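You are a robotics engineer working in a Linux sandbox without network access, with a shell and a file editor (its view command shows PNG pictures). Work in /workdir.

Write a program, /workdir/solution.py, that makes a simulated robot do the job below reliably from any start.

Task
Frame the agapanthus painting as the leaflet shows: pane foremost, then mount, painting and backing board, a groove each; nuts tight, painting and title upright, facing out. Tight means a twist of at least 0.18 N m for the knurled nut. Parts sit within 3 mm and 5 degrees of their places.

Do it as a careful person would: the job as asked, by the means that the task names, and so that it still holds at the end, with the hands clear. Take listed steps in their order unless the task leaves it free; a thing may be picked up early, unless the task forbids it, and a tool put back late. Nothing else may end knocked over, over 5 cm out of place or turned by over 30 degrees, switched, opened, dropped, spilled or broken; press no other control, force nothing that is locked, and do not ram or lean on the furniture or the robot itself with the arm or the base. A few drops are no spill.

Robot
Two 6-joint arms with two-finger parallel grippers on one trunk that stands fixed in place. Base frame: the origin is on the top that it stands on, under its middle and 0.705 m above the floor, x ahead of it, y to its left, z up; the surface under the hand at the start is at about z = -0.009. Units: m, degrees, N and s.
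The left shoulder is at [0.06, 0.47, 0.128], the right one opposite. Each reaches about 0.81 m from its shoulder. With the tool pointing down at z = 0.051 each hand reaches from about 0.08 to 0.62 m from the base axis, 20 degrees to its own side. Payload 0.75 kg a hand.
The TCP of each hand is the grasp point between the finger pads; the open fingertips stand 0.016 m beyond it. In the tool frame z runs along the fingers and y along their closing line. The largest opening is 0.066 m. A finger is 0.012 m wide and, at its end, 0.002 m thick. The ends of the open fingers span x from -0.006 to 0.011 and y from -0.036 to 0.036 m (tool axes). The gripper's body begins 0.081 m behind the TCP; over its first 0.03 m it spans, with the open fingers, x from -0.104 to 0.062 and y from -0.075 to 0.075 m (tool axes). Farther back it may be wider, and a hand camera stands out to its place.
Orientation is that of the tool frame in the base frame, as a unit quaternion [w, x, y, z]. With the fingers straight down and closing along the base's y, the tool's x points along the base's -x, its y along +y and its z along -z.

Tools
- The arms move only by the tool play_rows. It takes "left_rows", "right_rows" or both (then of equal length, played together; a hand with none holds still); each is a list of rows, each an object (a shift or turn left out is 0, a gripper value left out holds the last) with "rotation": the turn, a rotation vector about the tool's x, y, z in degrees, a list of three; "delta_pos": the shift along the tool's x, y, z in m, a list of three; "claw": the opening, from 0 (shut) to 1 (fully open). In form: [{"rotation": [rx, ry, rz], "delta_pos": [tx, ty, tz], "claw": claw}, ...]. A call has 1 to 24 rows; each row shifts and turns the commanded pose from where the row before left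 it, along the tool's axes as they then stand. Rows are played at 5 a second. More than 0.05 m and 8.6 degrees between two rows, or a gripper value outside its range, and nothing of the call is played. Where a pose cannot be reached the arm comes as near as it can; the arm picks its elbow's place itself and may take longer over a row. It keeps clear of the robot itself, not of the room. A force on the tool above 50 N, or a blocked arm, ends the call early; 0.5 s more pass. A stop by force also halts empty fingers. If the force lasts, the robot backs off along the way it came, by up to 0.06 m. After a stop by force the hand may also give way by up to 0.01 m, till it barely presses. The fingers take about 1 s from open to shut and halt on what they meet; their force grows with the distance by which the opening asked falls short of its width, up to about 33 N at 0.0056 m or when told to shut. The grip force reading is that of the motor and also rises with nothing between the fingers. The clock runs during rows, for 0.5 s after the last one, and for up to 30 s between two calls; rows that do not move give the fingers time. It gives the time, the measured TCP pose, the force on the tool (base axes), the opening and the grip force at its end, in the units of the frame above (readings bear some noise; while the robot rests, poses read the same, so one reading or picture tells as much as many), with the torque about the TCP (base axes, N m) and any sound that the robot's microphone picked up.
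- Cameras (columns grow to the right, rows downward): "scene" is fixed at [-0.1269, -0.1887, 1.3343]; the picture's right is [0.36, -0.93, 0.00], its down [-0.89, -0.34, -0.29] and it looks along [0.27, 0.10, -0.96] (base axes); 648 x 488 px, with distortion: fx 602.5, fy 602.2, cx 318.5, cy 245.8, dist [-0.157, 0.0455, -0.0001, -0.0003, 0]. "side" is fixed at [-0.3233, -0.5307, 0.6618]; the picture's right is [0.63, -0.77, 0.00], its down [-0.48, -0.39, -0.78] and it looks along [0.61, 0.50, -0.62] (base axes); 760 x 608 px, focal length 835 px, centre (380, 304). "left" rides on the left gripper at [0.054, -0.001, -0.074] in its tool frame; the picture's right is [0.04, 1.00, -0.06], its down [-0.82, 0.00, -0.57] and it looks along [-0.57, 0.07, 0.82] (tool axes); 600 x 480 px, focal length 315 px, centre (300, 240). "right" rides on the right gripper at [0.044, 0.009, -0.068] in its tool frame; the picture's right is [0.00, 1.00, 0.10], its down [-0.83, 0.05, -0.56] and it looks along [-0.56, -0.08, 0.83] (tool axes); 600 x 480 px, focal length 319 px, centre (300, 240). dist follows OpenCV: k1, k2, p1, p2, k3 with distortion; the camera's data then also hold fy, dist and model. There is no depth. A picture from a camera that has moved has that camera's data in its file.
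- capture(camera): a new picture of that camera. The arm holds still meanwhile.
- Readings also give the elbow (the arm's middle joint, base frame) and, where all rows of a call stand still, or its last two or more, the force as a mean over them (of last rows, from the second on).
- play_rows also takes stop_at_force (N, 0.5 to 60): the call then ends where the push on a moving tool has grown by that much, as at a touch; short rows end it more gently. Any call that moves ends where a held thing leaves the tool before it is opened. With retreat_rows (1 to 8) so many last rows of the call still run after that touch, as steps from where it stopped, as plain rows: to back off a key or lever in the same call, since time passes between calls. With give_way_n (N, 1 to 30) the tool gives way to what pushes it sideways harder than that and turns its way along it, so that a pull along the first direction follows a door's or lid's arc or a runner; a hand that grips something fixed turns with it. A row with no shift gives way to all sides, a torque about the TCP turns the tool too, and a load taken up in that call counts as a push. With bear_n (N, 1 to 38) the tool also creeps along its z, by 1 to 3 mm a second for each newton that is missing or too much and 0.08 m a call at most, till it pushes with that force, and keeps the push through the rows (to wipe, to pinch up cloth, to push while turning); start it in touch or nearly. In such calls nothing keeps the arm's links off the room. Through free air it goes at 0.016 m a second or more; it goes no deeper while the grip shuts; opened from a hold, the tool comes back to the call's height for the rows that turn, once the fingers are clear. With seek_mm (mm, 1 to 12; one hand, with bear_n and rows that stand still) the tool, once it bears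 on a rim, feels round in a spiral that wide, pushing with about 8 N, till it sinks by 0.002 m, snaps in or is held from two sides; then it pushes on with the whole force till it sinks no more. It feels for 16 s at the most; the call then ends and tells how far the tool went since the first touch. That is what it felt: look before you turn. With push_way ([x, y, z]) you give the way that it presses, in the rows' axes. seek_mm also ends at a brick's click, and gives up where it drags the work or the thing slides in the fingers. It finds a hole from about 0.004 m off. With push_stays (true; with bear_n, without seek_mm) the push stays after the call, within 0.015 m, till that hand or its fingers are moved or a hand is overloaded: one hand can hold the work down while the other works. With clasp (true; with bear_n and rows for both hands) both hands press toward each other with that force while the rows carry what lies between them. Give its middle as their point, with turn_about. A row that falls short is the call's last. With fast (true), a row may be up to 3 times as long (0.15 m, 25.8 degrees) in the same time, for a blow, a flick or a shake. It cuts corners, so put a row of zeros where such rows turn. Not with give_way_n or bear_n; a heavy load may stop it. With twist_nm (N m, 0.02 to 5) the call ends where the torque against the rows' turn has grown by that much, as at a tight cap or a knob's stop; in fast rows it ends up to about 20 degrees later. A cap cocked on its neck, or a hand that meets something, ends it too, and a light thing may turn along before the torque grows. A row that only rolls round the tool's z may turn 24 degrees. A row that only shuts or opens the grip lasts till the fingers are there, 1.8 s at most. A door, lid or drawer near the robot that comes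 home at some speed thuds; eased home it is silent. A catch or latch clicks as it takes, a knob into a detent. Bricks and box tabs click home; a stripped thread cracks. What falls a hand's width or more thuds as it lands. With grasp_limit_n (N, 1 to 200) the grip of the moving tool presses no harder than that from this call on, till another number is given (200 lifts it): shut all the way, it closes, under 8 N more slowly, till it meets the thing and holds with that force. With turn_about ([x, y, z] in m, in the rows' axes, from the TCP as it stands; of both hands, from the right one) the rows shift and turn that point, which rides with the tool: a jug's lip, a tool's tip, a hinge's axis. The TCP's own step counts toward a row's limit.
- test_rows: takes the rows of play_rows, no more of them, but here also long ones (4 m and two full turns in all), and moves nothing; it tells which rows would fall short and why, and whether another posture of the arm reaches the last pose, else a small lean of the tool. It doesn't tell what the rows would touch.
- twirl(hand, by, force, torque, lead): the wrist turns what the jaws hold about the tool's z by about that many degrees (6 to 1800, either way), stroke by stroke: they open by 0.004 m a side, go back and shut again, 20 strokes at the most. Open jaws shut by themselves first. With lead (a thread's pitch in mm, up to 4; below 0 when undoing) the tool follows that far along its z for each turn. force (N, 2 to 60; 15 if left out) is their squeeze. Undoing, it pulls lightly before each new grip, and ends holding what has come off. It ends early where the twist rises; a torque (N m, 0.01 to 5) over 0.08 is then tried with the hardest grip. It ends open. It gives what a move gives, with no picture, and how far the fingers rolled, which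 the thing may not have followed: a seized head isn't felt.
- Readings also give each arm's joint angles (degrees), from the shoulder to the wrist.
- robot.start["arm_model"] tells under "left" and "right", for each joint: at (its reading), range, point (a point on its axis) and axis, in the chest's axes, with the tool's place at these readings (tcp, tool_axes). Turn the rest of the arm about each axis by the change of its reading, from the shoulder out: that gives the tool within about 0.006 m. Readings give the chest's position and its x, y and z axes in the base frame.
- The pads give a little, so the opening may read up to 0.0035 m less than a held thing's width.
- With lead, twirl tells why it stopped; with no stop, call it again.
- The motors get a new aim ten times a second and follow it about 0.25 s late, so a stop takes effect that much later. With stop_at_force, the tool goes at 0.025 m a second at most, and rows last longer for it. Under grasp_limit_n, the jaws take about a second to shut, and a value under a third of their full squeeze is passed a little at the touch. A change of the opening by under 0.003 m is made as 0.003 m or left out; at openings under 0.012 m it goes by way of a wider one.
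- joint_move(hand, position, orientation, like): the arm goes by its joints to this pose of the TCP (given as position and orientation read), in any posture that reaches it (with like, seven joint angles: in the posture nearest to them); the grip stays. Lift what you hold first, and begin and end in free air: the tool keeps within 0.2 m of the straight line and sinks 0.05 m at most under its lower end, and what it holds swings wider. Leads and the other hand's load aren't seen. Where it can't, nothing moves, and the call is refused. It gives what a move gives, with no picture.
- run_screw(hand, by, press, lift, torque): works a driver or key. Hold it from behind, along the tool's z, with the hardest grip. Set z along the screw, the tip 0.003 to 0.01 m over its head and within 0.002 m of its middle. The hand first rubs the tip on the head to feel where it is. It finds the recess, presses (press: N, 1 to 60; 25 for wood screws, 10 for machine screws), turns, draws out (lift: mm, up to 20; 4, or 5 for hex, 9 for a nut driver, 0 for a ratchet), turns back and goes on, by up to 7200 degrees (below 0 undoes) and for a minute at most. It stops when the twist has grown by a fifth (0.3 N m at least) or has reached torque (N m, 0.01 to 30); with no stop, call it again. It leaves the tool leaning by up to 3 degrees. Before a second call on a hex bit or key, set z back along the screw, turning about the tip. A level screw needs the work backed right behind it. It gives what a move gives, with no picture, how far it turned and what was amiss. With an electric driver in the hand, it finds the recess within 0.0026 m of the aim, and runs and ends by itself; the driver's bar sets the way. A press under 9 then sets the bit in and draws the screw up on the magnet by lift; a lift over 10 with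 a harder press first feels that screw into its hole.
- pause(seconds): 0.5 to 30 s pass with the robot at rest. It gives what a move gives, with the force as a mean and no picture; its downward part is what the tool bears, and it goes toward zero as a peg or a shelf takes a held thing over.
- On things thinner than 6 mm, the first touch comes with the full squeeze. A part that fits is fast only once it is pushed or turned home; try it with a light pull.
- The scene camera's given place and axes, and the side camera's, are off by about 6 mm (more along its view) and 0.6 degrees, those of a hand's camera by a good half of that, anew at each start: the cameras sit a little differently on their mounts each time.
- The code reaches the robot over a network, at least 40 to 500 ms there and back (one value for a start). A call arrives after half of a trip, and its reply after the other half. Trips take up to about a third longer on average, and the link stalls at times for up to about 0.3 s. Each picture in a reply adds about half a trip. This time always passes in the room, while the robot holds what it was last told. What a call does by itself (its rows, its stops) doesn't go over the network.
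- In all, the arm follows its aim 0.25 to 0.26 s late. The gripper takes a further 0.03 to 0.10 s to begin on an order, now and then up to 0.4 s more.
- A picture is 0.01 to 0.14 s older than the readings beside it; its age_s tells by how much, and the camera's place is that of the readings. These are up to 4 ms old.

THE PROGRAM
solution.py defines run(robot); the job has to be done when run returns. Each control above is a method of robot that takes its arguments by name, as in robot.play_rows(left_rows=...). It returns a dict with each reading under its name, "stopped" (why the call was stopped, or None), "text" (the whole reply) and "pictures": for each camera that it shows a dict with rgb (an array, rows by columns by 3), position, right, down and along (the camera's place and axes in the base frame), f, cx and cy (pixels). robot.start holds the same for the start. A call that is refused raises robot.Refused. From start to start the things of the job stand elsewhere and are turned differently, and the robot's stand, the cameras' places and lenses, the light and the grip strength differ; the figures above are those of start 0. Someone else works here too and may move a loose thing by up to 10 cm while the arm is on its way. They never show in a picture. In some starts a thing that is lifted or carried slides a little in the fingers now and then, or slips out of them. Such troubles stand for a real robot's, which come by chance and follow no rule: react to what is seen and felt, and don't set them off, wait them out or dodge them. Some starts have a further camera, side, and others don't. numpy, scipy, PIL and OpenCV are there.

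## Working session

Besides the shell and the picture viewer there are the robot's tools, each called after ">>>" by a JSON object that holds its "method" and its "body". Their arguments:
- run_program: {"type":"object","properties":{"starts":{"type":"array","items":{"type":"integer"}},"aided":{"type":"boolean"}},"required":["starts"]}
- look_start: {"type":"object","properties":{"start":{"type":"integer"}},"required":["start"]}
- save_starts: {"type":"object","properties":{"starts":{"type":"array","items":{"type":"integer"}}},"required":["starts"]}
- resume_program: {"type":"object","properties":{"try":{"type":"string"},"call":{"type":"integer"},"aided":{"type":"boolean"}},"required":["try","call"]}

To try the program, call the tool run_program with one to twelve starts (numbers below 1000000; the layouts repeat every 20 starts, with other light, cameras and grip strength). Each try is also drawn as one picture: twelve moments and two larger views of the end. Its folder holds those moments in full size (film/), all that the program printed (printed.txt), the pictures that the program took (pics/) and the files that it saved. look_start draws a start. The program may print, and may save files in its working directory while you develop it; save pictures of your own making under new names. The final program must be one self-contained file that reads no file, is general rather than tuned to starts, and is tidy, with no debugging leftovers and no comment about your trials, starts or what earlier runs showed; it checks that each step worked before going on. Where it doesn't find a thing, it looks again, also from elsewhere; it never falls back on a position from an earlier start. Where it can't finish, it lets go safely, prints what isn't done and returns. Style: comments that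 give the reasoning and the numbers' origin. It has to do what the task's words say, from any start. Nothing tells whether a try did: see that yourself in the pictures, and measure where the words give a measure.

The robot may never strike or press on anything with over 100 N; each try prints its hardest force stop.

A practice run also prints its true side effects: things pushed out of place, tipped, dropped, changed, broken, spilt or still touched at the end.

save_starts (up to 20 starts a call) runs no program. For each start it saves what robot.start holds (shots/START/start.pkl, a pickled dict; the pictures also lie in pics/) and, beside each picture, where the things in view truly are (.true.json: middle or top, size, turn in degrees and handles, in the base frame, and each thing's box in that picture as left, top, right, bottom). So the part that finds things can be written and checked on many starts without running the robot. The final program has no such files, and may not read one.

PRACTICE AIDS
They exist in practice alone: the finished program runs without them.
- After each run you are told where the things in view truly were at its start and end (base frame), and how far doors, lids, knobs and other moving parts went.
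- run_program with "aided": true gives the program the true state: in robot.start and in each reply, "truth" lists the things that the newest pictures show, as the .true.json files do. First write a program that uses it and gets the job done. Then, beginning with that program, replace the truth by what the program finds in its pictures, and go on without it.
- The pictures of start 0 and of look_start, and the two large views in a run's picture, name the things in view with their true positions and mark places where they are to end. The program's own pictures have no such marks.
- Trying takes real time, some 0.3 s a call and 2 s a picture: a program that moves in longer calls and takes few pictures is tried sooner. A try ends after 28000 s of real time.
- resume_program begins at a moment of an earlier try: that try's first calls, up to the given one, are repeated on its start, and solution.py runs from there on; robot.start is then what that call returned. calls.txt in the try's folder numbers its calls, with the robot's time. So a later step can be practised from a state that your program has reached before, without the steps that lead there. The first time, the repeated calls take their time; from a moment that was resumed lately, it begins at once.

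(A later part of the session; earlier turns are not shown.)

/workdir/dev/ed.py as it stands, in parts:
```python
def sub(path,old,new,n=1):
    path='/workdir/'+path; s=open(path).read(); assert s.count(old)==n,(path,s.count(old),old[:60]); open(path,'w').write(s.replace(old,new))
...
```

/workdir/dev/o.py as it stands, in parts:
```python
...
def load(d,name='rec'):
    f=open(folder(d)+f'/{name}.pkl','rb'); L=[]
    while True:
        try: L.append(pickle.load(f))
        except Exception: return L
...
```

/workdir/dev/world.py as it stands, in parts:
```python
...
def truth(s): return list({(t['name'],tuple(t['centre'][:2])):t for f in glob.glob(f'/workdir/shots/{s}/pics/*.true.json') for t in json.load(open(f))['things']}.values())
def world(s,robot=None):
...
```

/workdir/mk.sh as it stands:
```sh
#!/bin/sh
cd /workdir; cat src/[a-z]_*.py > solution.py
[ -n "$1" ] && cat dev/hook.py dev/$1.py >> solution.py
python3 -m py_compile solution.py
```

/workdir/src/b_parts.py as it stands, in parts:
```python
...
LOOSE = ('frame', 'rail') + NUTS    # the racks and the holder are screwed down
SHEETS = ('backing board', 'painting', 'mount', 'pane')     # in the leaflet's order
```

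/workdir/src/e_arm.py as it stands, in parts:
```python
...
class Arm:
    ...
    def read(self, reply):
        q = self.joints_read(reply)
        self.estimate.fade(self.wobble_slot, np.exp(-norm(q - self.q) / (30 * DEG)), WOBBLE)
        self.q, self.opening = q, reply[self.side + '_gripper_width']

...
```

```bash
cd /workdir && cat src/i_plan.py src/j_handle.py; cat dev/hook.py dev/t_job.py dev/world.py dev/o.py dev/lg.sh dev/g.py dev/ed.py
```

```text
# ------------------------------------------------------------------------------- planning

LIFT = 45                   # mm: parts are taken from straight above, and lifted so far
WORKABLE, EASY = 0.25, 0.6  # see ease()


class Hold:
    """The ways to grip a kind of part, in mm and degrees: where the fingertips may go (in its
    axes), how the tool may be turned and leant, how wide the part is there, how far its ends
    reach from its middle, and how exactly it has to be aimed."""

    def __init__(self, xs, y, z, yaws, tilts, best_tilt, width, opening, reach=0,
                 tolerance=spread((0.45, 0.55, 1.2), (1.5, 0.6, 0.3)), pad=PAD_MIDDLE):
        xs, yaws, self.tilts = np.array(list(itertools.product(xs, yaws, tilts)), float).T
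        # The fingertip is 9 mm wide; z is meant for its lower corner.
        self.tips = np.c_[xs, y + 0 * xs, z + 4.5 * np.abs(np.sin(self.tilts * DEG))]
        self.turns = pointing_down(yaws * DEG, self.tilts * DEG) @ shift(-pad, 0, -FINGERTIP)
        self.dislike = 0.25 * (xs / 50) ** 2 + 0.1 * ((self.tilts - best_tilt) / 30) ** 2
        self.width, self.opening = width * MM, opening * MM
        self.reach, self.tolerance = reach, tolerance

    def grasps(self, estimate):
        return estimate.scaled(self.tips) @ self.turns


# Leant by 35 degrees, the hand's camera looks straight down.
SHEET_HOLD = Hold(range(-45, 46, 15), 0, SHEET_TOP - 13, (0, 180), range(-30, 66, 6), 30,
                  width=3, opening=26, reach=SHEET_X)
NUT_HOLD = Hold([0], 0, 4, range(0, 360, 20), (0, 15, 30, 45), 0, width=2 * NUT_RADIUS, opening=46,
                tolerance=spread((0.5, 0.5, 1.2), (1, 1, 20)), pad=0)
HOLDS = {
    **dict.fromkeys(SHEETS, SHEET_HOLD), **dict.fromkeys(NUTS, NUT_HOLD),
    'rail': Hold(range(-45, 46, 15), 0, 4, (0, 180), range(-30, 61, 6), 30,
                 width=2 * RAIL_Y, opening=56, reach=STUD_X),
    # Across its faces the gripper's body would meet the frame, so the title is held by its ends.
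    'title': Hold([0], 0, 11.5, (90, 270), range(-60, 61, 3), 39, width=2 * TITLE_X, opening=66,
                  reach=TITLE_X, tolerance=spread((0.5, 0.4, 1.2), (2, 1, 0.5))),
    'frame': Hold((-80, 80), STUD_Y, POST_TOP - 22, (0, 180), range(0, 71, 10), 40,
                  width=POST_Y[1] - POST_Y[0], opening=60),
}


class Seat:
    """A place for a part, at a point (mm) of its stand. Heights above it, in mm: where the
    part enters (0 on a flat top), where it is let go, and where it is clear to be carried."""

    def __init__(self, stand, point, yaw=0.0, mouth=0.0, let_go=0.5, clear=LIFT):
        self.stand, self.point, self.yaw = stand, np.array(point, float), yaw
        self.mouth, self.let_go, self.clear = mouth, let_go, clear

    def pose(self, height=0.0, x=None):
        offset = self.stand.estimate.scaled(self.point + height * UP, x)
        return self.stand.pose(x) @ offset @ turn(Z, self.yaw)

    def posture(self, arm, grasp, height):
        """The posture that holds the part so high over its place."""
        straight = min(height, self.mouth or height)
        pose = self.pose(straight)
        return raised(arm.joints(pose @ grasp), pose[:3, 3], arm.side, (height - straight) * MM)


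def upright(pose):
    return shift(*pose[:3, 3]) @ turn(Z, heading(pose))


def raised(q, point, side, height):
    """The posture that raises a point of the hand by the shoulder joint alone. That is the one
    move that the other joints' sticking does not spoil, and near the frame's top it is plumb."""
    lever = norm(point[:2] - shoulder(side)[:2])
    return q - np.multiply.outer(height / lever, np.eye(6)[1])


def ease(arm, q, on_tool, room):
    """How well the arm passes each row of postures: 0 at the limit, and 1 with 12 degrees left
    in each joint, 4 mm round the fingers' ends and 20 mm round the rest."""
    result = np.minimum(joint_room(q).min(1) / (12 * DEG), 1)
    result[np.abs(np.diff(q, axis=1)).max((1, 2)) > 40 * DEG] = -9      # a joint would flip over
    gaps = room.gaps(*arm.balls(q[result > 0], on_tool)).min(1)
    gaps = np.minimum(gaps[:, :TIP_BALLS].min(1) / (4 * MM), gaps[:, TIP_BALLS:].min(1) / (20 * MM))
    result[result > 0] = np.minimum(result[result > 0], gaps)
    return result


def ease_of_taking(arm, thing):
    hold, pose = HOLDS[thing.name], upright(thing.pose())
    poses = np.array([shift(z=height * MM) @ pose for height in (0, LIFT / 2, LIFT)])
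    return ease(arm, arm.joints(poses @ hold.grasps(arm.estimate)[:, None]),
                hand_balls(hold.opening), arm.bench.room(without=[thing]))


def ease_of_putting(arm, thing, seat):
    hold = HOLDS[thing.name]
    heights = seat.let_go, (seat.let_go + seat.mouth) / 2, seat.mouth, seat.clear
    q = np.stack([seat.posture(arm, hold.grasps(arm.estimate), height) for height in heights], 1)
    on_tool, allowed = hand_balls(hold.opening), True
    if hold is NUT_HOLD and seat.mouth:     # the upright hand will roll round on the stud
        on_tool, allowed = rolled(on_tool), hold.tilts == 0
    return np.where(allowed, ease(arm, q, on_tool, arm.bench.room(without=[thing])), -9)


def rolled(balls):
    """These balls, and those that the gripper's body sweeps when it rolls."""
    body = balls[FINGER_BALLS:][norm(balls[FINGER_BALLS:, :2], axis=1) > 0.05]
    return np.vstack([balls] + [np.c_[carry(turn(Z, angle * DEG), body[:, :3]), body[:, 3]]
                                for angle in range(30, 360, 30)])


class Plan:
    """The best arm, grasp and seat for bringing a thing to one of these seats."""

    def __init__(self, bench, thing, seats):
        self.thing, self.hold, self.ease, best = thing, HOLDS[thing.name], -np.inf, -np.inf
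        for arm in bench.arms.values():
            taking = ease_of_taking(arm, thing)
            for seat in seats if taking.max() > 0 else ():
                putting = ease_of_putting(arm, thing, seat)
                least = np.minimum(taking, putting)
                scores = least + 0.1 * (taking + putting) + (least > WORKABLE) - self.hold.dislike
                if scores.max() > best:
                    best, self.arm, self.seat = scores.max(), arm, seat
                    self.ease = least[scores.argmax()]
                    self.grasp = self.hold.grasps(bench.estimate)[scores.argmax()]


def frame_seats(frame, name, end=0):
    """Where a part belongs in the frame; one without a front may go in either way round."""
    if name in SHEETS:
        # The fingers stay above the other sheets, so this one slides the last bit by itself.
        return [Seat(frame, (0, GROOVE_Y[name], GROOVE_FLOOR), yaw, POST_TOP - GROOVE_FLOOR, 17,
                     STUD_TOP - GROOVE_FLOOR + 15)
                for yaw in ((0,) if name == 'painting' else (0, np.pi))]
    if name == 'rail':
        return [Seat(frame, (0, STUD_Y, POST_TOP), yaw, STUD_TOP - POST_TOP, clear=55)
                for yaw in (0, np.pi)]
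    if name == 'title':
        return [Seat(frame, (0, TITLE_Y, TITLE_FLOOR), 0, BASE_TOP - TITLE_FLOOR, clear=35)]
    top = POST_TOP + RAIL_TOP
    return [Seat(frame, (end * STUD_X, STUD_Y, top), yaw * DEG, STUD_TOP - top, clear=35)
            for yaw in range(0, 360, 60)]


# ------------------------------------------------------------------------------- handling

HOVER = 3.0                 # mm over the mouth, while aiming
IN_GRIP = spread(1.2, 2)    # how a part may shift when the fingers shut, or slide later


class Transfer:
    """Carries out a plan: takes the thing, brings it over its seat and puts it in."""

    def __init__(self, plan):
        self.arm, self.thing, self.seat = plan.arm, plan.thing, plan.seat
        self.hold, self.grasp, self.bench = plan.hold, plan.grasp, plan.arm.bench
        self.ends = np.outer((-1, 1), (self.hold.reach, 0, 0)) * MM     # they meet the mouth first
        self.watch = None

    def grasping(self, height):
        """The tool's pose so high over the grasp. A leaning plate is gripped upright."""
        pose, tip = self.thing.pose(), carry(self.grasp, FINGERTIP * UP)
        lean = carry(pose, tip) - carry(upright(pose), tip)
        return shift(*lean + height * MM * UP) @ upright(pose) @ self.grasp

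    def check_grip(self):
        """The pads give a little, so the opening reads less than the thing's width."""
        width = self.hold.width * self.bench.estimate.size()[X]
        if not max(width - 5 * MM, MM) < self.arm.opening < width + 2.5 * MM:
            raise Trouble(f'the fingers stand {self.arm.opening / MM:.1f} mm apart, '
                          f'which is not the width of the {self.thing.name}')

    def take(self):
        arm, thing, bench = self.arm, self.thing, self.bench
        bench.go(arm, arm.joints(self.grasping(LIFT)), self.hold.opening)
        if not bench.look(arm.side).confirms(thing):
            LOG('UNCONFIRMED')
        arm.glide(self.grasping(22))
        arm.settle(self.grasping(22), spread(1.5, 1.5))
        if not bench.look(arm.side).confirms(thing):
            raise Trouble(f'the {thing.name} is not where it was')
        arm.glide(self.grasping(1.5), 6 * MM)
        arm.settle(self.grasping(0), spread(1, 1))
        arm.grip(0)
        LOG('gripped', arm.opening, R.last[arm.side + '_grip_force'])
        self.check_grip()
        thing.put(arm, IN_GRIP, pivot=carry(self.grasp, FINGERTIP * UP))
        arm.glide(shift(z=LIFT * MM) @ arm.pose(), 6 * MM, learn=False)

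    def posture(self, height):
        return self.seat.posture(self.arm, inv(self.thing.on_parent()), height)

    def offsets(self, x=None):
        """Where the part's two ends are, from where they enter the mouth."""
        relative = inv(self.seat.pose(self.seat.mouth, x)) @ self.thing.pose(x)
        return carry(relative, self.ends) - self.ends

    def doubt(self):
        return norm(self.bench.estimate.slopes(lambda x: self.offsets(x)[..., :2])[1], axis=1).max()

    def measure(self):
        """Look with both hands' cameras until the part's place against its seat is sure."""
        for _ in range(4):
            pictures = self.watch.look(), self.bench.look(self.arm.side)
            LOG('   ends', (self.offsets() / MM).ravel(), 'doubt %.2f' % (self.doubt() / MM), 'inhand', to_vector(self.grasp @ self.thing.on_parent()) / spread(1, 1))
            if self.doubt() < 0.5 * MM and all(any(picture.confirms(thing) for picture in pictures)
                                               for thing in (self.thing, self.seat.stand)):
                return
            self.watch.move()
        raise Trouble(f'the {self.thing.name} cannot be made out over its place')

    def hover(self, height, slack=1.0):
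        in_hand = self.thing.on_parent()
        goal = self.arm.pose_at(self.posture(self.seat.mouth + height)) @ in_hand
        return self.arm.settle(goal, slack * self.hold.tolerance, in_hand)

    def nod(self, height):
        """Move up or down by the shoulder alone, to so many mm over the mouth."""
        rise = height * MM - self.offsets()[:, Z].mean()
        rises = np.linspace(0, rise, 2 + int(abs(rise) / (8 * MM)))[1:]
        self.arm.follow(raised(self.arm.q, self.thing.pose()[:3, 3], self.arm.side, rises), False)
        LOG('   nod', height, (self.offsets() / MM).ravel())
        return self.offsets()[:, Z].mean() / MM

    def bring(self):
        arm, seat, bench = self.arm, self.seat, self.bench
        bench.go(arm, self.posture(seat.clear))
        self.check_grip()
        swept = [arm.balls(self.posture(height)) for height in np.linspace(0, seat.clear, 6)]
        self.watch = Watch(bench.other(arm), carry(seat.pose(seat.mouth + 7), self.ends),
                           keep_clear=swept)
        self.watch.move()
        self.measure()
        self.nod(10)
        self.hover(9, 2.5)

    def enter(self):
        """Dip into the mouth. The joints stray by about half a millimetre on the way, so the part
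        may come down on the rim instead; the soft arm then stays high, pressing a few newtons."""
        for attempt in range(12):
            if attempt % 3 == 2:
                self.watch.move()
            self.hover(HOVER, 1.5)
            self.measure()
            self.hover(HOVER)
            depth = self.nod(-5)
            if -3 < depth < -1:
                depth = self.nod(-7)
            if depth < -3:
                self.nod(-9)
                self.measure()
                if self.offsets()[:, Z].max() < -3 * MM and np.abs(self.offsets()[:, :2]).max() < 3 * MM:
                    return
            self.nod(HOVER + 1)
        raise Trouble(f'the {self.thing.name} does not go in')

    def lower(self):
        arm, thing, seat = self.arm, self.thing, self.seat
        stopped = arm.glide(seat.pose(seat.let_go) @ inv(thing.on_parent()), 6 * MM, learn=False)
        LOG('   low', (self.offsets() / MM).ravel())
        if stopped:
            raise Trouble(stopped)
        self.measure()

    def release(self):
        arm, thing, seat = self.arm, self.thing, self.seat
        arm.grip(min(self.hold.width + 14 * MM, MAX_OPENING))
        thing.put(seat.stand, spread((0.6, 0.4, 3), 0.4), lambda x: seat.pose(0, x))
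        arm.glide(shift(z=LIFT * MM) @ arm.pose(), 8 * MM, learn=False)
        self.watch.look(), self.bench.look(arm.side)
        LOG('   seated', to_vector(inv(seat.pose()) @ thing.pose()) / spread(1, 1))


import pickle, time, os, traceback
class Rec:
    def __init__(s, robot):
        s.r = robot; s.start = robot.start; s.Refused = robot.Refused
        s.f = open('rec.pkl', 'wb'); pickle.dump(('start', {}, robot.start), s.f); s.n = 0; s.last = robot.start; s.truth=[]
    def __getattr__(s, name):
        def call(**kw):
            out = getattr(s.r, name)(**kw); s.n += 1
            if name!='capture': s.last = out
            s.truth=out.get('truth',[])
            pickle.dump((name, kw, out), s.f); s.f.flush()
            if out.get('stopped'): LOG('STOP',name,out['stopped'])
            return out
        return call
np.set_printoptions(precision=1,suppress=True,linewidth=200)
_log=open('log.txt','w'); R=None
def LOG(*a): print('%3d %5.0f'%(R.n,R.last.get('clock',0)),*a,file=_log,flush=True)
def overlay(b,p,k=1):
    im=cv2.resize(p.rgb[:,:,::-1],None,fx=k,fy=k,interpolation=cv2.INTER_CUBIC); im=(255*(im/255.)**0.75).astype(np.uint8)
    for t in b.known():
        m=Marks(p,t,b.known())
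        for u,g,s in zip(m.pixels,m.tangents,m.spans):
            a,c=[tuple((((u+.5+e*g*s*.15)*k-.5)*16).astype(int).tolist()) for e in(1,-1)]
            cv2.line(im,a,c,(0,255,0) if p.confirms(t) else (0,0,255),1,cv2.LINE_AA,4)
    return im
def bodies(b): return {'table':b.table,**b.things,**{'cam '+k:v for k,v in b.cameras.items()},**{'arm '+k:v for k,v in b.arms.items()}}
def dump(b):
    B=bodies(b); name={id(v):k for k,v in B.items()}
    return dict(x=b.estimate.x.copy(),cov=b.estimate.cov.copy(),leaflet=b.leaflet,
        B={k:{**{f:(v.__dict__[f]) for f in('base','slack','pivot','q','opening','command','command_known','lag') if f in v.__dict__},**({'parent':name.get(id(v.parent))} if hasattr(v,'parent') else {})} for k,v in B.items()})
def undump(b,d):
    B=bodies(b); b.estimate.restore((d['x'],d['cov'])); b.leaflet=d['leaflet']
    for k,v in d['B'].items():
        B[k].__dict__.update(v)
        if 'parent' in v: B[k].parent=B.get(v['parent'])
def short(t): return t.name[:4] if 'rack' not in t.name else t.name[0]+'rck'
_look=Bench.look; _st=open('states.pkl','wb')
def look(self,camera,*a,**k):
    pickle.dump((R.n+1,camera,dump(self)),_st); _st.flush()
    p=_look(self,camera,*a,**k)
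    LOG('look',camera[0],' '.join('%s %d'%(short(t),q*99) for t,q in p.fits.items() if q is not None))
    cv2.imwrite('o%03d.jpg'%R.n,overlay(self,p,2)); return p
Bench.look=look
def traced(cls,name,fmt=lambda *a,**k:''):
    f=getattr(cls,name)
    def g(*a,**k):
        t=time.process_time(); n=R.n
        try: r=f(*a,**k)
        except Trouble as e: LOG(name,fmt(*a,**k),'TROUBLE',e); raise
        LOG(name,fmt(*a,**k),'->',r if isinstance(r,(bool,str,float,np.bool_,type(None))) else '.','(%d calls %.1fs)'%(R.n-n,time.process_time()-t)); return r
    setattr(cls,name,g)
traced(Bench,'find',lambda s,t,p:t.name+' %s'%p.fits.get(t))
traced(Arm,'travel',lambda s,q,*a:s.side[0]+' %s'%np.round(q/DEG).astype(int))
traced(Arm,'settle',lambda s,g,t,w=np.eye(4),**k:s.side[0]+' %s'%(to_vector(inv(g)@s.pose()@w)/spread(1,1)))

def run(robot):
    global R
    R=Rec(robot); b=Bench(R)
    try:
        survey(b)
        for n in SHEETS+('rail',):
            LOG('=====',n); pickle.dump(dump(b),open('ck%d.pkl'%R.n,'wb'))
            t=Transfer(Plan(b,b.things[n],frame_seats(b.frame,n))); t.take(); t.bring(); t.enter(); t.lower(); t.release()
        b.call('pause',seconds=.5); pickle.dump(dump(b),open('ck%d.pkl'%R.n,'wb'))
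    except Trouble as e: print(e)
"""benches built from the truth"""
exec(open('/workdir/dev/o.py').read())
KEY={'frame':'standing','rail':'rail','first nut':'nut','second nut':'nut','pane':'pane','mount':'mount','painting':'painting','backing board':'backing','title':'title'}
def truth(s): return list({(t['name'],tuple(t['centre'][:2])):t for f in glob.glob(f'/workdir/shots/{s}/pics/*.true.json') for t in json.load(open(f))['things']}.values())
def world(s,robot=None):
    b=Bench(robot or Off(pickle.load(open(f'/workdir/shots/{s}/start.pkl','rb')))); T=truth(s); e=b.estimate
    g=lambda n:[t for t in T if KEY.get(n,n) in t['name']]
    F=g('frame')[0]; z=F['foot_top_z'][0]; b.table.base=shift(z=z); e.x[e.size_slot]=F['size'][0]/.22-1,F['size'][2]/.1612-1; e.cov*=1e-4
    def put(n,c,yaw): t=b.things[n]; t.parent=b.table; t.base=shift(c[0],c[1],0)@turn(Z,yaw*DEG); return t
    for n in('frame','rail'): put(n,g(n)[0]['centre'],g(n)[0]['yaw'])
    for n,t in zip(NUTS,g('nut')): put(n,t['centre'],0)
    def stand(n,r,y,z): t=b.things[n]; t.parent=r; t.base=e.scaled((0,y,z))
    t=g('title')[0]; stand('title',put('holder',t['centre'],t['yaw']),0,HOLDER_FLOOR)
    S=sorted(SHEETS,key=lambda n:-g(n)[0]['centre'][1])
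    for r,ns in zip(RACKS,(S[:2],S[2:])):
        ns.sort(key=lambda n:g(n)[0]['centre'][0]); R=put(r,np.mean([g(n)[0]['centre'] for n in ns],0),t['yaw'])
        for n,y in zip(ns,both(RACK_SLOT_Y)): stand(n,R,y,RACK_FLOOR)
    if g('leaflet'):
        L=g('leaflet')[0]; b.leaflet=shift(*L['centre'][:2],z)@turn(Z,L['yaw']*DEG)@shift(y=-L['size'][1]/2)
    else: b.leaflet=shift(max(t.middle()[0]+(.12 if t is b.frame else .05) for t in b.known()),0,z)@turn(Z,-np.pi/2)
    return b
def seat_it(b,t,seat): t.parent=seat.stand; t.base=inv(seat.stand.pose())@seat.pose()
"""offline: at(run,n) -> bench in the state before look n, with robot giving that picture"""
import pickle,glob,sys,time,os,json,functools
os.chdir('/tmp')
exec(''.join(open(f).read() for f in sorted(glob.glob('/workdir/src/[a-z]_*.py'))))
_h=open('/workdir/dev/hook.py').read(); exec(_h[_h.index('def overlay'):_h.index('_look=')])
os.chdir('/workdir')
np.set_printoptions(precision=2,suppress=True,linewidth=200); cv2.setNumThreads(1)
def folder(d): return sorted(glob.glob(f'/workdir/runs/{d}'))[-1]
@functools.lru_cache(2)
def load(d,name='rec'):
    f=open(folder(d)+f'/{name}.pkl','rb'); L=[]
    while True:
        try: L.append(pickle.load(f))
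        except Exception: return L
class Off:
    class Refused(Exception): pass
    def __init__(s,start): s.start=s.now=start
    def capture(s,camera): return s.now
S0=pickle.load(open('/workdir/shots/0/start.pkl','rb'))
def looks(d): return [(n,c) for n,c,_ in load(d,'states')]
def at(d,n):
    b=Bench(Off(S0)); n,c,st=[s for s in load(d,'states') if s[0]==n][0]; undump(b,st); b.robot.now=load(d)[n][2]; return b,c
def grid(ims,cols,out='/workdir/v/m.png'):
    h=max(i.shape[0] for i in ims); w=max(i.shape[1] for i in ims)
    ims=[np.pad(i,((0,h-i.shape[0]),(0,w-i.shape[1]),(0,0))) for i in ims]
    while len(ims)%cols: ims.append(ims[0]*0)
    cv2.imwrite(out,np.vstack([np.hstack(ims[i:i+cols]) for i in range(0,len(ims),cols)]))
def fits(p): return ' '.join('%s %d'%(short(t),q*99) for t,q in p.fits.items() if q is not None)
def mmdeg(T): return to_vector(T)/spread(1,1)
#!/bin/sh
# lg.sh RUN FROM TO [exclude]
awk -v a=$2 -v b=$3 '$1>=a && $1<=b' /workdir/runs/$1/log.txt | grep -Ev "${4:-travel}" | sed 's/  */ /g; s/\[ /[/g; s/ calls [0-9.]*s//; s/-> True//; s/-0\. /0 /g; s/\. / /g' | cut -c1-170
import sys,cv2,numpy as np
cols=int(sys.argv[1]); w=int(sys.argv[2]); ims=[]
for a in sys.argv[3:]:
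    f,*c=a.split(':'); im=cv2.imread(f)
    if c: x,y,W,H=map(int,c[0].split(',')); im=im[y:y+H,x:x+W]
    im=cv2.resize(im,(w,w*im.shape[0]//im.shape[1]),interpolation=cv2.INTER_AREA if w<im.shape[1] else cv2.INTER_CUBIC); cv2.putText(im,f[-22:],(5,16),0,.5,(0,0,255),1); ims.append(im)
h=max(i.shape[0] for i in ims); ims=[np.pad(i,((0,h-i.shape[0]),(0,0),(0,0))) for i in ims]
while len(ims)%cols: ims.append(ims[0]*0)
cv2.imwrite('/workdir/v/m.png',np.vstack([np.hstack(ims[i:i+cols]) for i in range(0,len(ims),cols)]))
def sub(path,old,new,n=1):
    path='/workdir/'+path; s=open(path).read(); assert s.count(old)==n,(path,s.count(old),old[:60]); open(path,'w').write(s.replace(old,new))
def span(path,a,b,new):
    """replace from the start of a up to the start of b"""
    path='/workdir/'+path; s=open(path).read(); assert s.count(a)==1,(s.count(a),a); i=s.index(a); j=s.index(b,i+1) if b else len(s); open(path,'w').write(s[:i]+new+s[j:])
```

```bash
cd /workdir && ls runs/014_start29 runs/014_start29/pics; cat dev/t_leaf.py; python3 - <<'E'
import sys; sys.path.insert(0,'dev')
from ed import *
sub('src/b_parts.py',"SHEETS = ('backing board', 'painting', 'mount', 'pane')     # in the leaflet's order","SHEETS = ('pane', 'mount', 'painting', 'backing board')     # from the front to the back")
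E
./mk.sh t_job
```

```text
runs/014_start29:
calls.txt
film
film.png
log.txt
o006.jpg
o009.jpg
o011.jpg
o016.jpg
pics
printed.txt
rec.pkl
solution.py
states.pkl

runs/014_start29/pics:
000_left.json
000_left.png
000_right.json
000_right.png
000_scene.json
000_scene.png
000_side.json
000_side.png
008_scene.json
008_scene.png
012_left.json
012_left.png
014_left.json
014_left.png
021_right.json
021_right.png

def run(robot):
    global R
    R=Rec(robot); b=Bench(R); things=b.things
    search(b, [things[name] for name in ('frame',) + RACKS + ('holder', 'rail') + NUTS])
    for side,x in (('left',-.14),('left',-.05),('right',.05),('right',.14)):
        a=b.arms[side]; b.park(b.other(a)); T=b.leaflet@turn(X,-20*DEG)
        look_from(a,-T[:3,1]+.3*UP,carry(T,[x,0,.19]),(.13,.2))
```

>>> {"method": "run_program", "body": {"starts": [29,30,32], "aided": true}}

```text
start 29: the program ran to its end; ended at 336 s after 187 calls; force stops 0; side effects: frame mount is still touched; picture: runs/015_start29/film.png
truly, at the start (base frame, m): standing frame middle [0.351, 0.026, 0.079], turned -96.0 degrees; acrylic pane middle [0.303, 0.276, 0.055], turned -87.0 degrees; blue window mount middle [0.329, -0.207, 0.055], turned -87.0 degrees; agapanthus painting middle [0.393, 0.28, 0.055], turned -87.0 degrees; backing board middle [0.416, -0.203, 0.055], turned -87.0 degrees; top rail middle [0.216, 0.055, 0.005], turned 53.0 degrees; title plate middle [0.257, -0.21, 0.012], turned -87.0 degrees; knurled nut middle [0.451, 0.284, 0.005], turned 162.0 degrees; knurled nut middle [0.193, -0.282, 0.005], turned -141.0 degrees; framing leaflet middle [0.622, 0.104, 0.132], turned -91.0 degrees
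truly, at the end (base frame, m): standing frame middle [0.351, 0.026, 0.079], turned -95.0 degrees; acrylic pane middle [0.343, 0.026, 0.083], turned -95.0 degrees; blue window mount middle [0.349, 0.028, 0.153], turned -96.0 degrees; agapanthus painting middle [0.393, 0.28, 0.055], turned -87.0 degrees; backing board middle [0.416, -0.203, 0.055], turned -87.0 degrees; top rail middle [0.216, 0.055, 0.005], turned 53.0 degrees; title plate middle [0.257, -0.21, 0.012], turned -87.0 degrees; knurled nut middle [0.451, 0.284, 0.005], turned 162.0 degrees; knurled nut middle [0.193, -0.282, 0.005], turned -141.0 degrees; framing leaflet middle [0.622, 0.104, 0.132], turned -91.0 degrees
stopped in row 16 (right hand): the held thing left the tool; the commanded pose is now the measured one

start 30: the program ran to its end; ended at 207 s after 59 calls; force stops 0; side effects: none; picture: runs/015_start30/film.png
truly, at the start (base frame, m): standing frame middle [0.386, -0.002, 0.086], turned -103.0 degrees; acrylic pane middle [0.296, 0.238, 0.061], turned -91.0 degrees; blue window mount middle [0.289, -0.227, 0.061], turned -91.0 degrees; agapanthus painting middle [0.388, 0.235, 0.061], turned -91.0 degrees; backing board middle [0.372, -0.229, 0.061], turned -91.0 degrees; top rail middle [0.171, 0.026, 0.008], turned -59.0 degrees; title plate middle [0.206, -0.225, 0.015], turned -91.0 degrees; knurled nut middle [0.449, 0.155, 0.008], turned 8.0 degrees; knurled nut middle [0.523, -0.189, 0.008], turned -72.0 degrees
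truly, at the end (base frame, m): standing frame middle [0.386, -0.002, 0.086], turned -103.0 degrees; acrylic pane middle [0.296, 0.238, 0.061], turned -91.0 degrees; blue window mount middle [0.289, -0.227, 0.061], turned -91.0 degrees; agapanthus painting middle [0.388, 0.235, 0.061], turned -91.0 degrees; backing board middle [0.372, -0.229, 0.061], turned -91.0 degrees; top rail middle [0.171, 0.026, 0.008], turned -59.0 degrees; title plate middle [0.206, -0.225, 0.015], turned -91.0 degrees; knurled nut middle [0.449, 0.155, 0.008], turned 8.0 degrees; knurled nut middle [0.523, -0.189, 0.008], turned -72.0 degrees
not to be seen: second nut

start 32: the program ran to its end; ended at 274 s after 136 calls; force stops 0; side effects: frame mount is still touched; picture: runs/015_start32/film.png
truly, at the start (base frame, m): standing frame middle [0.342, 0.033, 0.065], turned -92.0 degrees; acrylic pane middle [0.248, 0.237, 0.044], turned -96.0 degrees; blue window mount middle [0.206, -0.18, 0.044], turned -96.0 degrees; agapanthus painting middle [0.332, 0.228, 0.044], turned -96.0 degrees; backing board middle [0.291, -0.189, 0.044], turned -96.0 degrees; top rail middle [0.099, 0.155, 0.0], turned 69.0 degrees; title plate middle [0.148, -0.175, 0.007], turned -96.0 degrees; knurled nut middle [0.145, -0.046, 0.0], turned -85.0 degrees; knurled nut middle [0.216, 0.08, 0.0], turned -100.0 degrees; framing leaflet middle [0.507, -0.097, 0.105], turned -86.0 degrees
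truly, at the end (base frame, m): standing frame middle [0.342, 0.033, 0.065], turned -92.0 degrees; acrylic pane middle [0.335, 0.034, 0.069], turned -92.0 degrees; blue window mount middle [0.342, 0.033, 0.083], turned -92.0 degrees; agapanthus painting middle [0.332, 0.228, 0.044], turned -96.0 degrees; backing board middle [0.291, -0.189, 0.044], turned -96.0 degrees; top rail middle [0.099, 0.155, 0.0], turned 69.0 degrees; title plate middle [0.148, -0.175, 0.007], turned -96.0 degrees; knurled nut middle [0.145, -0.046, 0.0], turned -85.0 degrees; knurled nut middle [0.216, 0.08, 0.0], turned -100.0 degrees; framing leaflet middle [0.507, -0.097, 0.105], turned -86.0 degrees
the mount cannot be made out over its place
```

```bash
cd /workdir && python3 dev/g.py 2 700 runs/014_start29/pics/012_left.png runs/014_start29/pics/014_left.png runs/014_start29/pics/021_right.png runs/014_start29/pics/008_scene.png; dev/lg.sh 015_start29 75 200; echo; dev/lg.sh 015_start32 90 140
```

```text
 75 165 gripped 0.0021 32.7
 83 191 look l fram 73 rrck 83 lrck 91 rail 99 firs 60 hold 89 seco 59 moun 55 back 77 pain 74 pane 40
 84 191 look r fram 93 rail 99 lrck 94 moun 99 pain 22 pane 99
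 84 191 ends [1.9 3 44.4 1.6 4.2 35.1] doubt 0.47 inhand [-1.9 -0.3 -0.3 -0.3 0.4 -0.2]
 85 194 nod 10 [0.8 5.2 8.3 0.8 5.8 6.5]
 87 196 settle r [0.4 0.3 -1.7 0.9 0.1 -0.2]  (2)
 93 204 settle r [-0.7 0.5 -0.1 1.6 0.7 0.2]  (6)
 94 204 look l fram 77 rrck 82 lrck 90 rail 99 hold 94 firs 55 moun 61 back 69 pain 74 pane 58
 95 204 look r fram 90 rail 99 lrck 96 moun 97 pain 8
 95 204 ends [-0.4 0.4 4.2 -0.4 0.8 2 ] doubt 0.38 inhand [-1.9 -0.3 0 -0.3 0.4 -0.3]
 97 207 settle r [0.3 0.2 1 1.1 0 0 ]  (2)
 98 209 nod -5 [-0.5 0.4 -2.1 -0.5 0.6 -1.6]
 99 210 nod -7 [-0.5 0.4 -2.2 -0.5 0.6 -1.6]
100 211 nod 4.0 [0.5 -0.4 2.8 0.5 -0.2 2.7]
100 211 settle r [0.5 -0.3 -0.3 1 -0.2 0.1]  (0)
101 211 look l fram 76 rrck 74 lrck 88 rail 96 firs 60 hold 94 moun 67 back 67 pain 66 pane 52
102 211 look r fram 93 rail 97 lrck 94 moun 93
102 211 ends [0.6 -0.5 2.8 0.6 -0.3 2.9] doubt 0.35 inhand [-1.7 -0.3 0 -0.3 0.3 -0.3]
123 237 settle r [-0.5 0.7 0.4 0.7 -0.4 0.1]  (21)
124 239 nod -5 [-1.4 1.2 -2.8 -1.4 1.4 -1.6]
125 240 nod -7 [-1.4 1.2 -2.8 -1.4 1.4 -1.6]
126 241 nod 4.0 [-1.2 2.5 8.7 -1.2 2.4 7.6]
129 255 settle r [-0.4 -0.5 0.6 0.7 -0.1 0 ]  (1)
130 255 look l fram 90 rrck 88 hold 81 lrck 99 moun 77 back 91 titl 93 pane 85
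131 255 look r fram 88 rail 99 lrck 93 moun 83
131 255 ends [3.3 0.3 1.8 3.2 -2.8 6.6] doubt 0.44 inhand [1.9 -1.1 0.6 -0.2 -1.7 -1.4]
138 265 settle r [-0.2 0.1 -0.2 -1 -0.1 -0.2]  (7)
139 266 nod -5 [0.1 -0.4 0.3 0.1 -0.5 0.7]
140 267 nod 4.0 [2.5 0.7 4.7 2.5 0.6 5.2]
141 268 settle r [0.2 -0.6 1 -0.9 -0.3 0.2]  (1)
142 268 look l fram 90 rrck 88 hold 78 lrck 99 moun 69 back 91 titl 87 pane 77
143 268 look r fram 92 rail 99 lrck 92 moun 89
143 268 ends [0.5 -1 3.8 0.5 -0.4 4.2] doubt 0.34 inhand [2.1 -1.3 0.6 -0.3 -1.8 -1.4]
145 272 settle r [0.1 -0.4 -1 -1 -0.5 0.2]  (2)
146 273 nod -5 [0.4 0.8 -0.7 0.4 1.3 0.7]
147 274 nod 4.0 [0.8 1.5 8.2 0.8 1.9 8.1]
148 276 settle r [-0.1 0.1 0.6 -0.8 -0.4 0.2]  (1)
149 276 look l fram 91 rrck 86 hold 81 lrck 99 moun 70 back 91 titl 87 pane 79
150 276 look r fram 90 rail 99 lrck 91 moun 91
150 276 ends [0 -0.4 3.4 0 0.2 3.9] doubt 0.29 inhand [2.1 -1.3 0.5 -0.3 -1.8 -1.3]
150 276 settle r [0 -0.1 0.6 -0.8 -0.5 0.2]  (0)
151 278 nod -5 [0 -0.2 -1.1 0 0.3 0.3]
152 279 nod 4.0 [0.9 0.6 5.9 0.9 1.1 6.3]
155 283 settle r [0.7 -0.1 -0.4 -0.8 -0.7 0.2]  (2)
156 283 look l fram 88 rrck 85 hold 66 lrck 99 moun 73 back 91 titl 87 pane 85
157 283 look r fram 90 rail 97 lrck 92 moun 94
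157 283 ends [-0.2 -0.6 2.5 -0.3 2.1 1.9] doubt 0.60 inhand [1.2 -0.5 0 -0.3 -1.1 -0.5]
162 307 look l fram 81 rrck 85 rail 90 lrck 93 hold 99 seco 66 moun 48 back 72
163 307 look r fram 87 rail 97 lrck 93 moun 92
163 307 ends [-0.4 -0.7 2.6 -0.4 2 1.8] doubt 0.50 inhand [1.1 -0.6 0 -0.3 -1 -0.5]
170 316 settle r [0.5 -0.4 0.8 -0.8 -0.3 0.3]  (7)
171 317 nod -5 [0.5 -0.5 -3 0.5 0.2 -1.6]
172 318 nod -7 [0.2 -0.3 -3.9 0.1 0.4 -2.2]
173 320 nod -9 [-0.3 -0.4 -4.2 -0.3 0.3 -2.7]
174 320 look l fram 81 rrck 87 rail 89 lrck 90 hold 99 seco 99 moun 39 back 64 pane 68
175 320 look r fram 89 rail 99 lrck 90 moun 93
175 320 ends [-0.4 -0.4 -4.3 -0.5 0.3 -2.8] doubt 0.49 inhand [1 -0.6 -0.1 -0.3 -1 -0.5]
176 322 nod 4.0 [0.4 -0.1 2.7 0.4 0.7 3.1]
176 322 settle r [0.4 0.3 -0.1 -0.7 -0.4 0.3]  (0)
177 322 look l fram 81 rrck 85 rail 87 lrck 90 hold 99 moun 30 back 66
178 322 look r fram 87 rail 97 lrck 88 moun 92
178 322 ends [0.4 -0.1 2.7 0.4 0.7 3.1] doubt 0.44 inhand [1 -0.6 -0.2 -0.3 -1 -0.5]
182 328 settle r [0.1 0.1 0.1 -0.7 -0.4 0.3]  (4)
183 329 nod -5 [0.1 0 -4.7 0.1 0.6 -2.7]
184 330 nod -9 [-0.6 -0.2 -5 -0.6 0.4 -3.2]
185 330 look l fram 82 rrck 89 rail 92 lrck 96 hold 99 seco 99 moun 31 back 69
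186 330 look r fram 88 rail 97 lrck 95 moun 92
186 330 ends [-0.5 -0.3 -5.1 -0.5 0.4 -3.2] doubt 0.44 inhand [1 -0.5 -0.3 -0.3 -1 -0.5]
187 335 STOP play_rows stopped in row 16 (right hand): the held thing left the tool; the commanded pose is now the measured one
187 335 low [-9.7 -4.2 -69.2 -9.8 -4 -74.4]

 90 202 look l rrck 91 fram 96 hold 82 seco 77 rail 82 moun 99 back 99
 90 202 ends [0.8 -3 40.2 0.5 -1.4 49.5] doubt 1.65 inhand [1 -2.8 -0.4 -1.4 0.2 0.8]
 93 213 look r fram 86 lrck 90 moun 72 pain 95 pane 80
 94 213 look l rrck 91 fram 94 seco 88 moun 99 back 99
 94 213 ends [0.2 -3.2 40.4 -0.1 -1.4 50.1] doubt 0.38 inhand [0.4 -2.8 0 -1.5 0 0.9]
 95 217 nod 10 [0 -2.9 9.1 0 -1 11 ]
 97 220 settle l [-0.5 -0.2 0.9 -1.2 -0.4 -0.1]  (2)
 98 221 settle l [0.2 0.4 0.5 -1.2 -0.4 -0.1]  (1)
 99 221 look r fram 86 lrck 86 moun 82 pain 94 pane 80
100 221 look l fram 96 rrck 93 seco 66 rail 49 moun 99 pane 85
100 221 ends [0.1 0.4 1.9 0.1 0.4 4 ] doubt 0.51 inhand [0.4 -2.8 -0.5 -1.5 -0.1 1 ]
103 230 look r fram 90 lrck 95 rail 99 firs 93 seco 77 rrck 94 moun 91 pain 99 pane 79
104 230 look l fram 95 rrck 96 rail 78 seco 71 hold 99 moun 87 pane 92
104 230 ends [-0.4 4.2 2.8 -0.4 3.4 3.4] doubt 0.53 inhand [-0.2 0.7 -0.3 0.5 0.4 0.7]
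106 234 look r fram 96 lrck 99 rail 99 rrck 83 back 91 pain 84 moun 99 pane 93
107 234 look l fram 91 rrck 93 rail 78 seco 71 hold 99 moun 85 pane 79
107 234 ends [-0.4 4.1 2.9 -0.4 3.4 3.5] doubt 0.44 inhand [-0.2 0.7 -0.2 0.5 0.4 0.7]
119 253 settle l [-0.2 -0.6 -0.1 -0.4 0.4 0.1]  (12)
120 254 nod -5 [-0.4 -1.1 -5.2 -0.4 -1.1 -7.5]
121 255 nod -9 [-0.7 -1.1 -10.5 -0.7 -1.2 -14.2]
122 255 look r fram 95 lrck 99 rail 99 rrck 86 back 84 moun 83 pain 80 pane 66
123 255 look l fram 95 rrck 95 rail 81 seco 82 moun 84
123 255 ends [-0.7 -1 -10.4 -0.7 -1.1 -14.1] doubt 0.40 inhand [-0.2 0.8 -0.1 0.6 0.4 0.7]
124 260 low [-0.5 -0.1 -75 -0.5 0 -76.1]
125 260 look r fram 94 rail 99 rrck 85 lrck 99 back 91 moun 99
126 260 look l fram 81 seco 49 moun 99 pane 99
126 260 ends [-0.7 -3.5 -74 -0.8 -3.3 -76.3] doubt 1.80 inhand [-0.4 -2.9 0.5 -1.6 0.9 0.9]
128 264 look r fram 92 rail 99 rrck 82 lrck 99 firs 99 back 92 moun 79
129 264 look l fram 83 seco 49 moun 99 pane 99
129 264 ends [-0.5 -3.7 -74.4 -0.5 -3.3 -76.7] doubt 1.74 inhand [-0.3 -3 0.3 -1.6 0.9 1 ]
131 267 look r fram 93 rail 99 rrck 90 lrck 99 back 92 moun 90 pane 99
132 267 look l fram 82 seco 55 moun 99 pane 99
132 267 ends [-0.3 -3.7 -74.6 -0.4 -3.3 -76.7] doubt 1.71 inhand [-0.1 -3 0.2 -1.6 0.8 1 ]
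134 270 look r fram 93 rail 99 rrck 78 lrck 99 moun 77 back 84
135 270 look l fram 84 seco 49 moun 99 pane 99
135 270 ends [-0.2 -3.7 -74.7 -0.2 -3.3 -76.7] doubt 1.69 inhand [-0.1 -3 0.1 -1.6 0.8 1 ]
```

View /workdir/v/m.png

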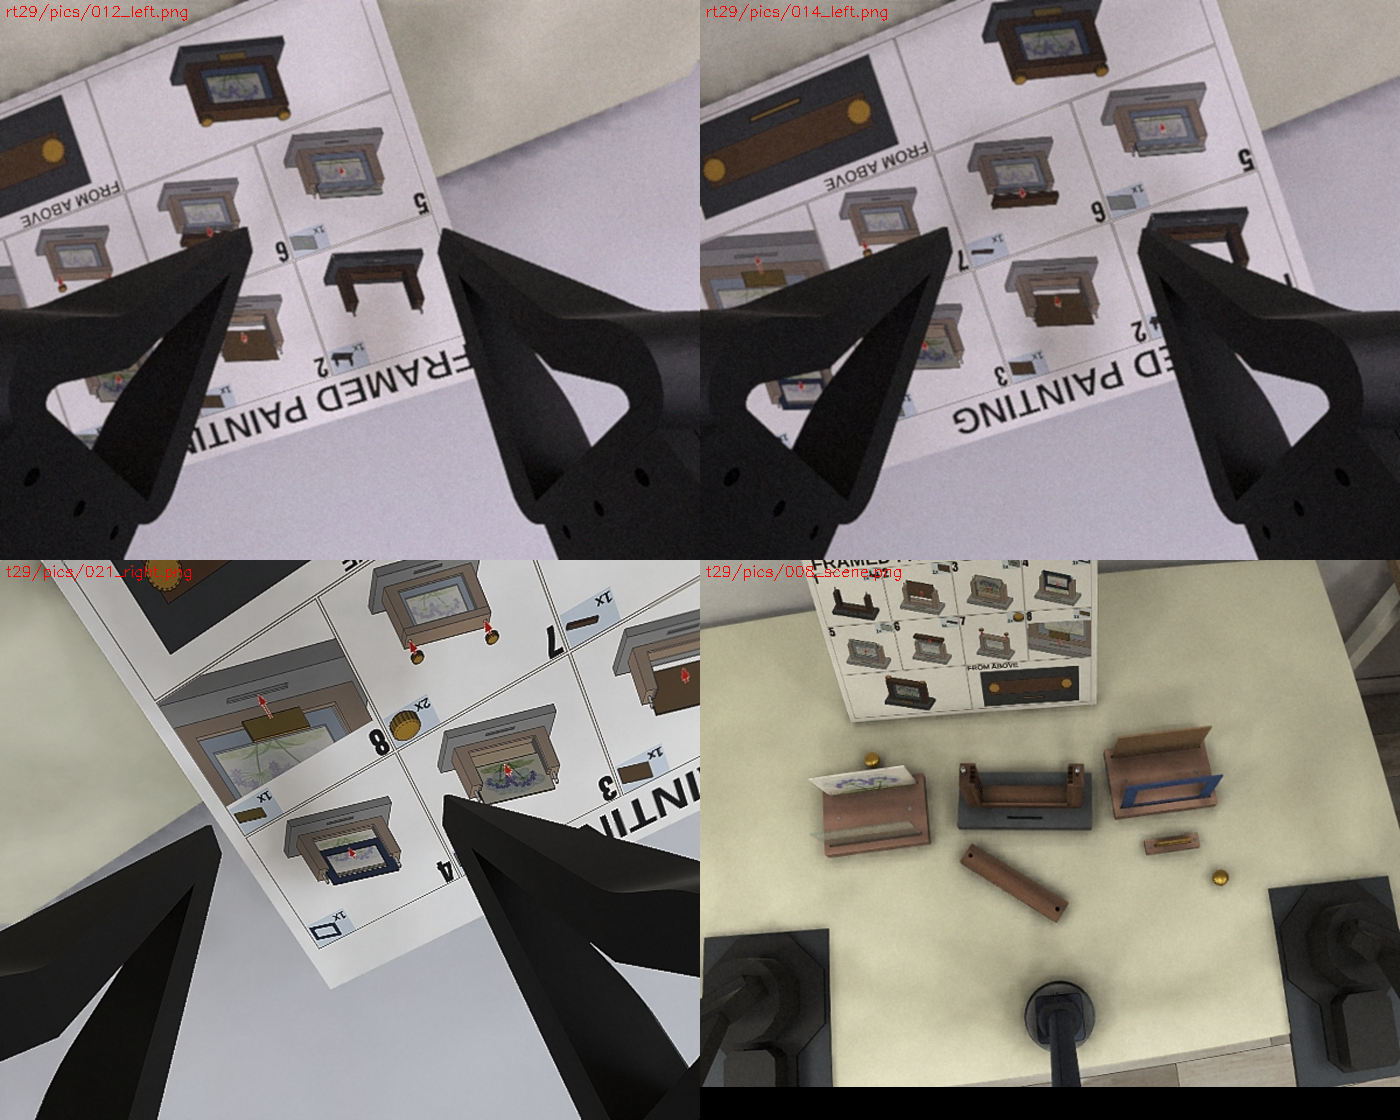

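```bash
cd /workdir && OMP_NUM_THREADS=1 python3 - <<'E'
exec(open('dev/world.py').read())
for s in (9,12):
    for t in truth(s):
        if any(k in t['name'] for k in('pane','mount','paint','back','title','frame','rail','nut')): print(s,{k:v for k,v in t.items() if k not in('box',)})
L=load('015_start29')
for n in (95,102,175,178,186):
    print(n,[(t['name'][:8],t['centre'],t['yaw'],t.get('foot_top_z')) for t in L[n][2]['truth'] if any(k in t['name'] for k in('mount','standing','pane'))])
E
python3 dev/g.py 2 750 runs/015_start29/o185.jpg runs/015_start29/o186.jpg runs/015_start29/o149.jpg runs/015_start29/o101.jpg
```

```text
9 {'name': 'standing frame', 'centre': [0.351, 0.026, 0.079], 'size': [0.221, 0.095, 0.166], 'yaw': -96.0, 'tilt': 0, 'foot_top_z': [-0.004, 0.162]}
9 {'name': 'acrylic pane', 'centre': [0.303, 0.276, 0.055], 'size': [0.151, 0.003, 0.108], 'yaw': -87.0, 'tilt': 2, 'foot_top_z': [0.001, 0.109]}
9 {'name': 'blue window mount', 'centre': [0.329, -0.207, 0.055], 'size': [0.151, 0.003, 0.108], 'yaw': -87.0, 'tilt': 2, 'foot_top_z': [0.001, 0.109]}
9 {'name': 'agapanthus painting', 'centre': [0.393, 0.28, 0.055], 'size': [0.151, 0.003, 0.108], 'yaw': -87.0, 'tilt': 3, 'foot_top_z': [0.001, 0.109]}
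9 {'name': 'backing board', 'centre': [0.416, -0.203, 0.055], 'size': [0.151, 0.003, 0.108], 'yaw': -87.0, 'tilt': 2, 'foot_top_z': [0.001, 0.109]}
9 {'name': 'top rail', 'centre': [0.216, 0.055, 0.005], 'size': [0.185, 0.036, 0.019], 'yaw': 53.0, 'tilt': 0, 'foot_top_z': [-0.004, 0.014]}
9 {'name': 'title plate', 'centre': [0.257, -0.21, 0.012], 'size': [0.056, 0.003, 0.025], 'yaw': -87.0, 'tilt': 0, 'foot_top_z': [0.0, 0.025]}
9 {'name': 'knurled nut', 'centre': [0.451, 0.284, 0.005], 'size': [0.025, 0.025, 0.019], 'yaw': 162.0, 'tilt': 0, 'foot_top_z': [-0.004, 0.014]}
9 {'name': 'knurled nut', 'centre': [0.193, -0.282, 0.005], 'size': [0.025, 0.025, 0.019], 'yaw': -141.0, 'tilt': 0, 'foot_top_z': [-0.004, 0.014]}
12 {'name': 'standing frame', 'centre': [0.342, 0.033, 0.065], 'size': [0.209, 0.09, 0.147], 'yaw': -92.0, 'tilt': 0, 'foot_top_z': [-0.008, 0.139]}
12 {'name': 'acrylic pane', 'centre': [0.248, 0.237, 0.044], 'size': [0.143, 0.003, 0.096], 'yaw': -96.0, 'tilt': 3, 'foot_top_z': [-0.004, 0.092]}
12 {'name': 'blue window mount', 'centre': [0.206, -0.18, 0.044], 'size': [0.143, 0.003, 0.096], 'yaw': -96.0, 'tilt': 1, 'foot_top_z': [-0.004, 0.092]}
12 {'name': 'agapanthus painting', 'centre': [0.332, 0.228, 0.044], 'size': [0.143, 0.003, 0.096], 'yaw': -96.0, 'tilt': 3, 'foot_top_z': [-0.004, 0.092]}
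12 {'name': 'backing board', 'centre': [0.291, -0.189, 0.044], 'size': [0.143, 0.003, 0.096], 'yaw': -96.0, 'tilt': 3, 'foot_top_z': [-0.004, 0.092]}
12 {'name': 'top rail', 'centre': [0.099, 0.155, 0.0], 'size': [0.175, 0.034, 0.016], 'yaw': 69.0, 'tilt': 0, 'foot_top_z': [-0.008, 0.008]}
12 {'name': 'title plate', 'centre': [0.148, -0.175, 0.007], 'size': [0.053, 0.003, 0.022], 'yaw': -96.0, 'tilt': 0, 'foot_top_z': [-0.004, 0.017]}
12 {'name': 'knurled nut', 'centre': [0.145, -0.046, 0.0], 'size': [0.024, 0.024, 0.016], 'yaw': -85.0, 'tilt': 0, 'foot_top_z': [-0.008, 0.008]}
12 {'name': 'knurled nut', 'centre': [0.216, 0.08, 0.0], 'size': [0.024, 0.024, 0.016], 'yaw': -100.0, 'tilt': 0, 'foot_top_z': [-0.008, 0.008]}
95 [('standing', [0.351, 0.026, 0.079], -96.0, [-0.004, 0.162]), ('acrylic ', [0.344, 0.027, 0.083], -95.0, [0.029, 0.137]), ('blue win', [0.349, 0.024, 0.189], -96.0, [0.134, 0.243])]
102 [('standing', [0.351, 0.026, 0.079], -96.0, [-0.004, 0.162]), ('acrylic ', [0.344, 0.027, 0.083], -95.0, [0.029, 0.137]), ('blue win', [0.349, 0.023, 0.189], -96.0, [0.132, 0.245])]
175 [('standing', [0.351, 0.026, 0.079], -96.0, [-0.004, 0.162]), ('acrylic ', [0.344, 0.027, 0.083], -95.0, [0.029, 0.137]), ('blue win', [0.351, 0.024, 0.182], -95.0, [0.124, 0.24])]
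178 [('standing', [0.351, 0.026, 0.079], -96.0, [-0.004, 0.162]), ('acrylic ', [0.344, 0.027, 0.083], -95.0, [0.029, 0.137]), ('blue win', [0.351, 0.023, 0.189], -95.0, [0.131, 0.247])]
186 [('standing', [0.351, 0.026, 0.079], -96.0, [-0.004, 0.162]), ('acrylic ', [0.344, 0.027, 0.083], -95.0, [0.029, 0.137]), ('blue win', [0.351, 0.024, 0.182], -95.0, [0.123, 0.24])]
```

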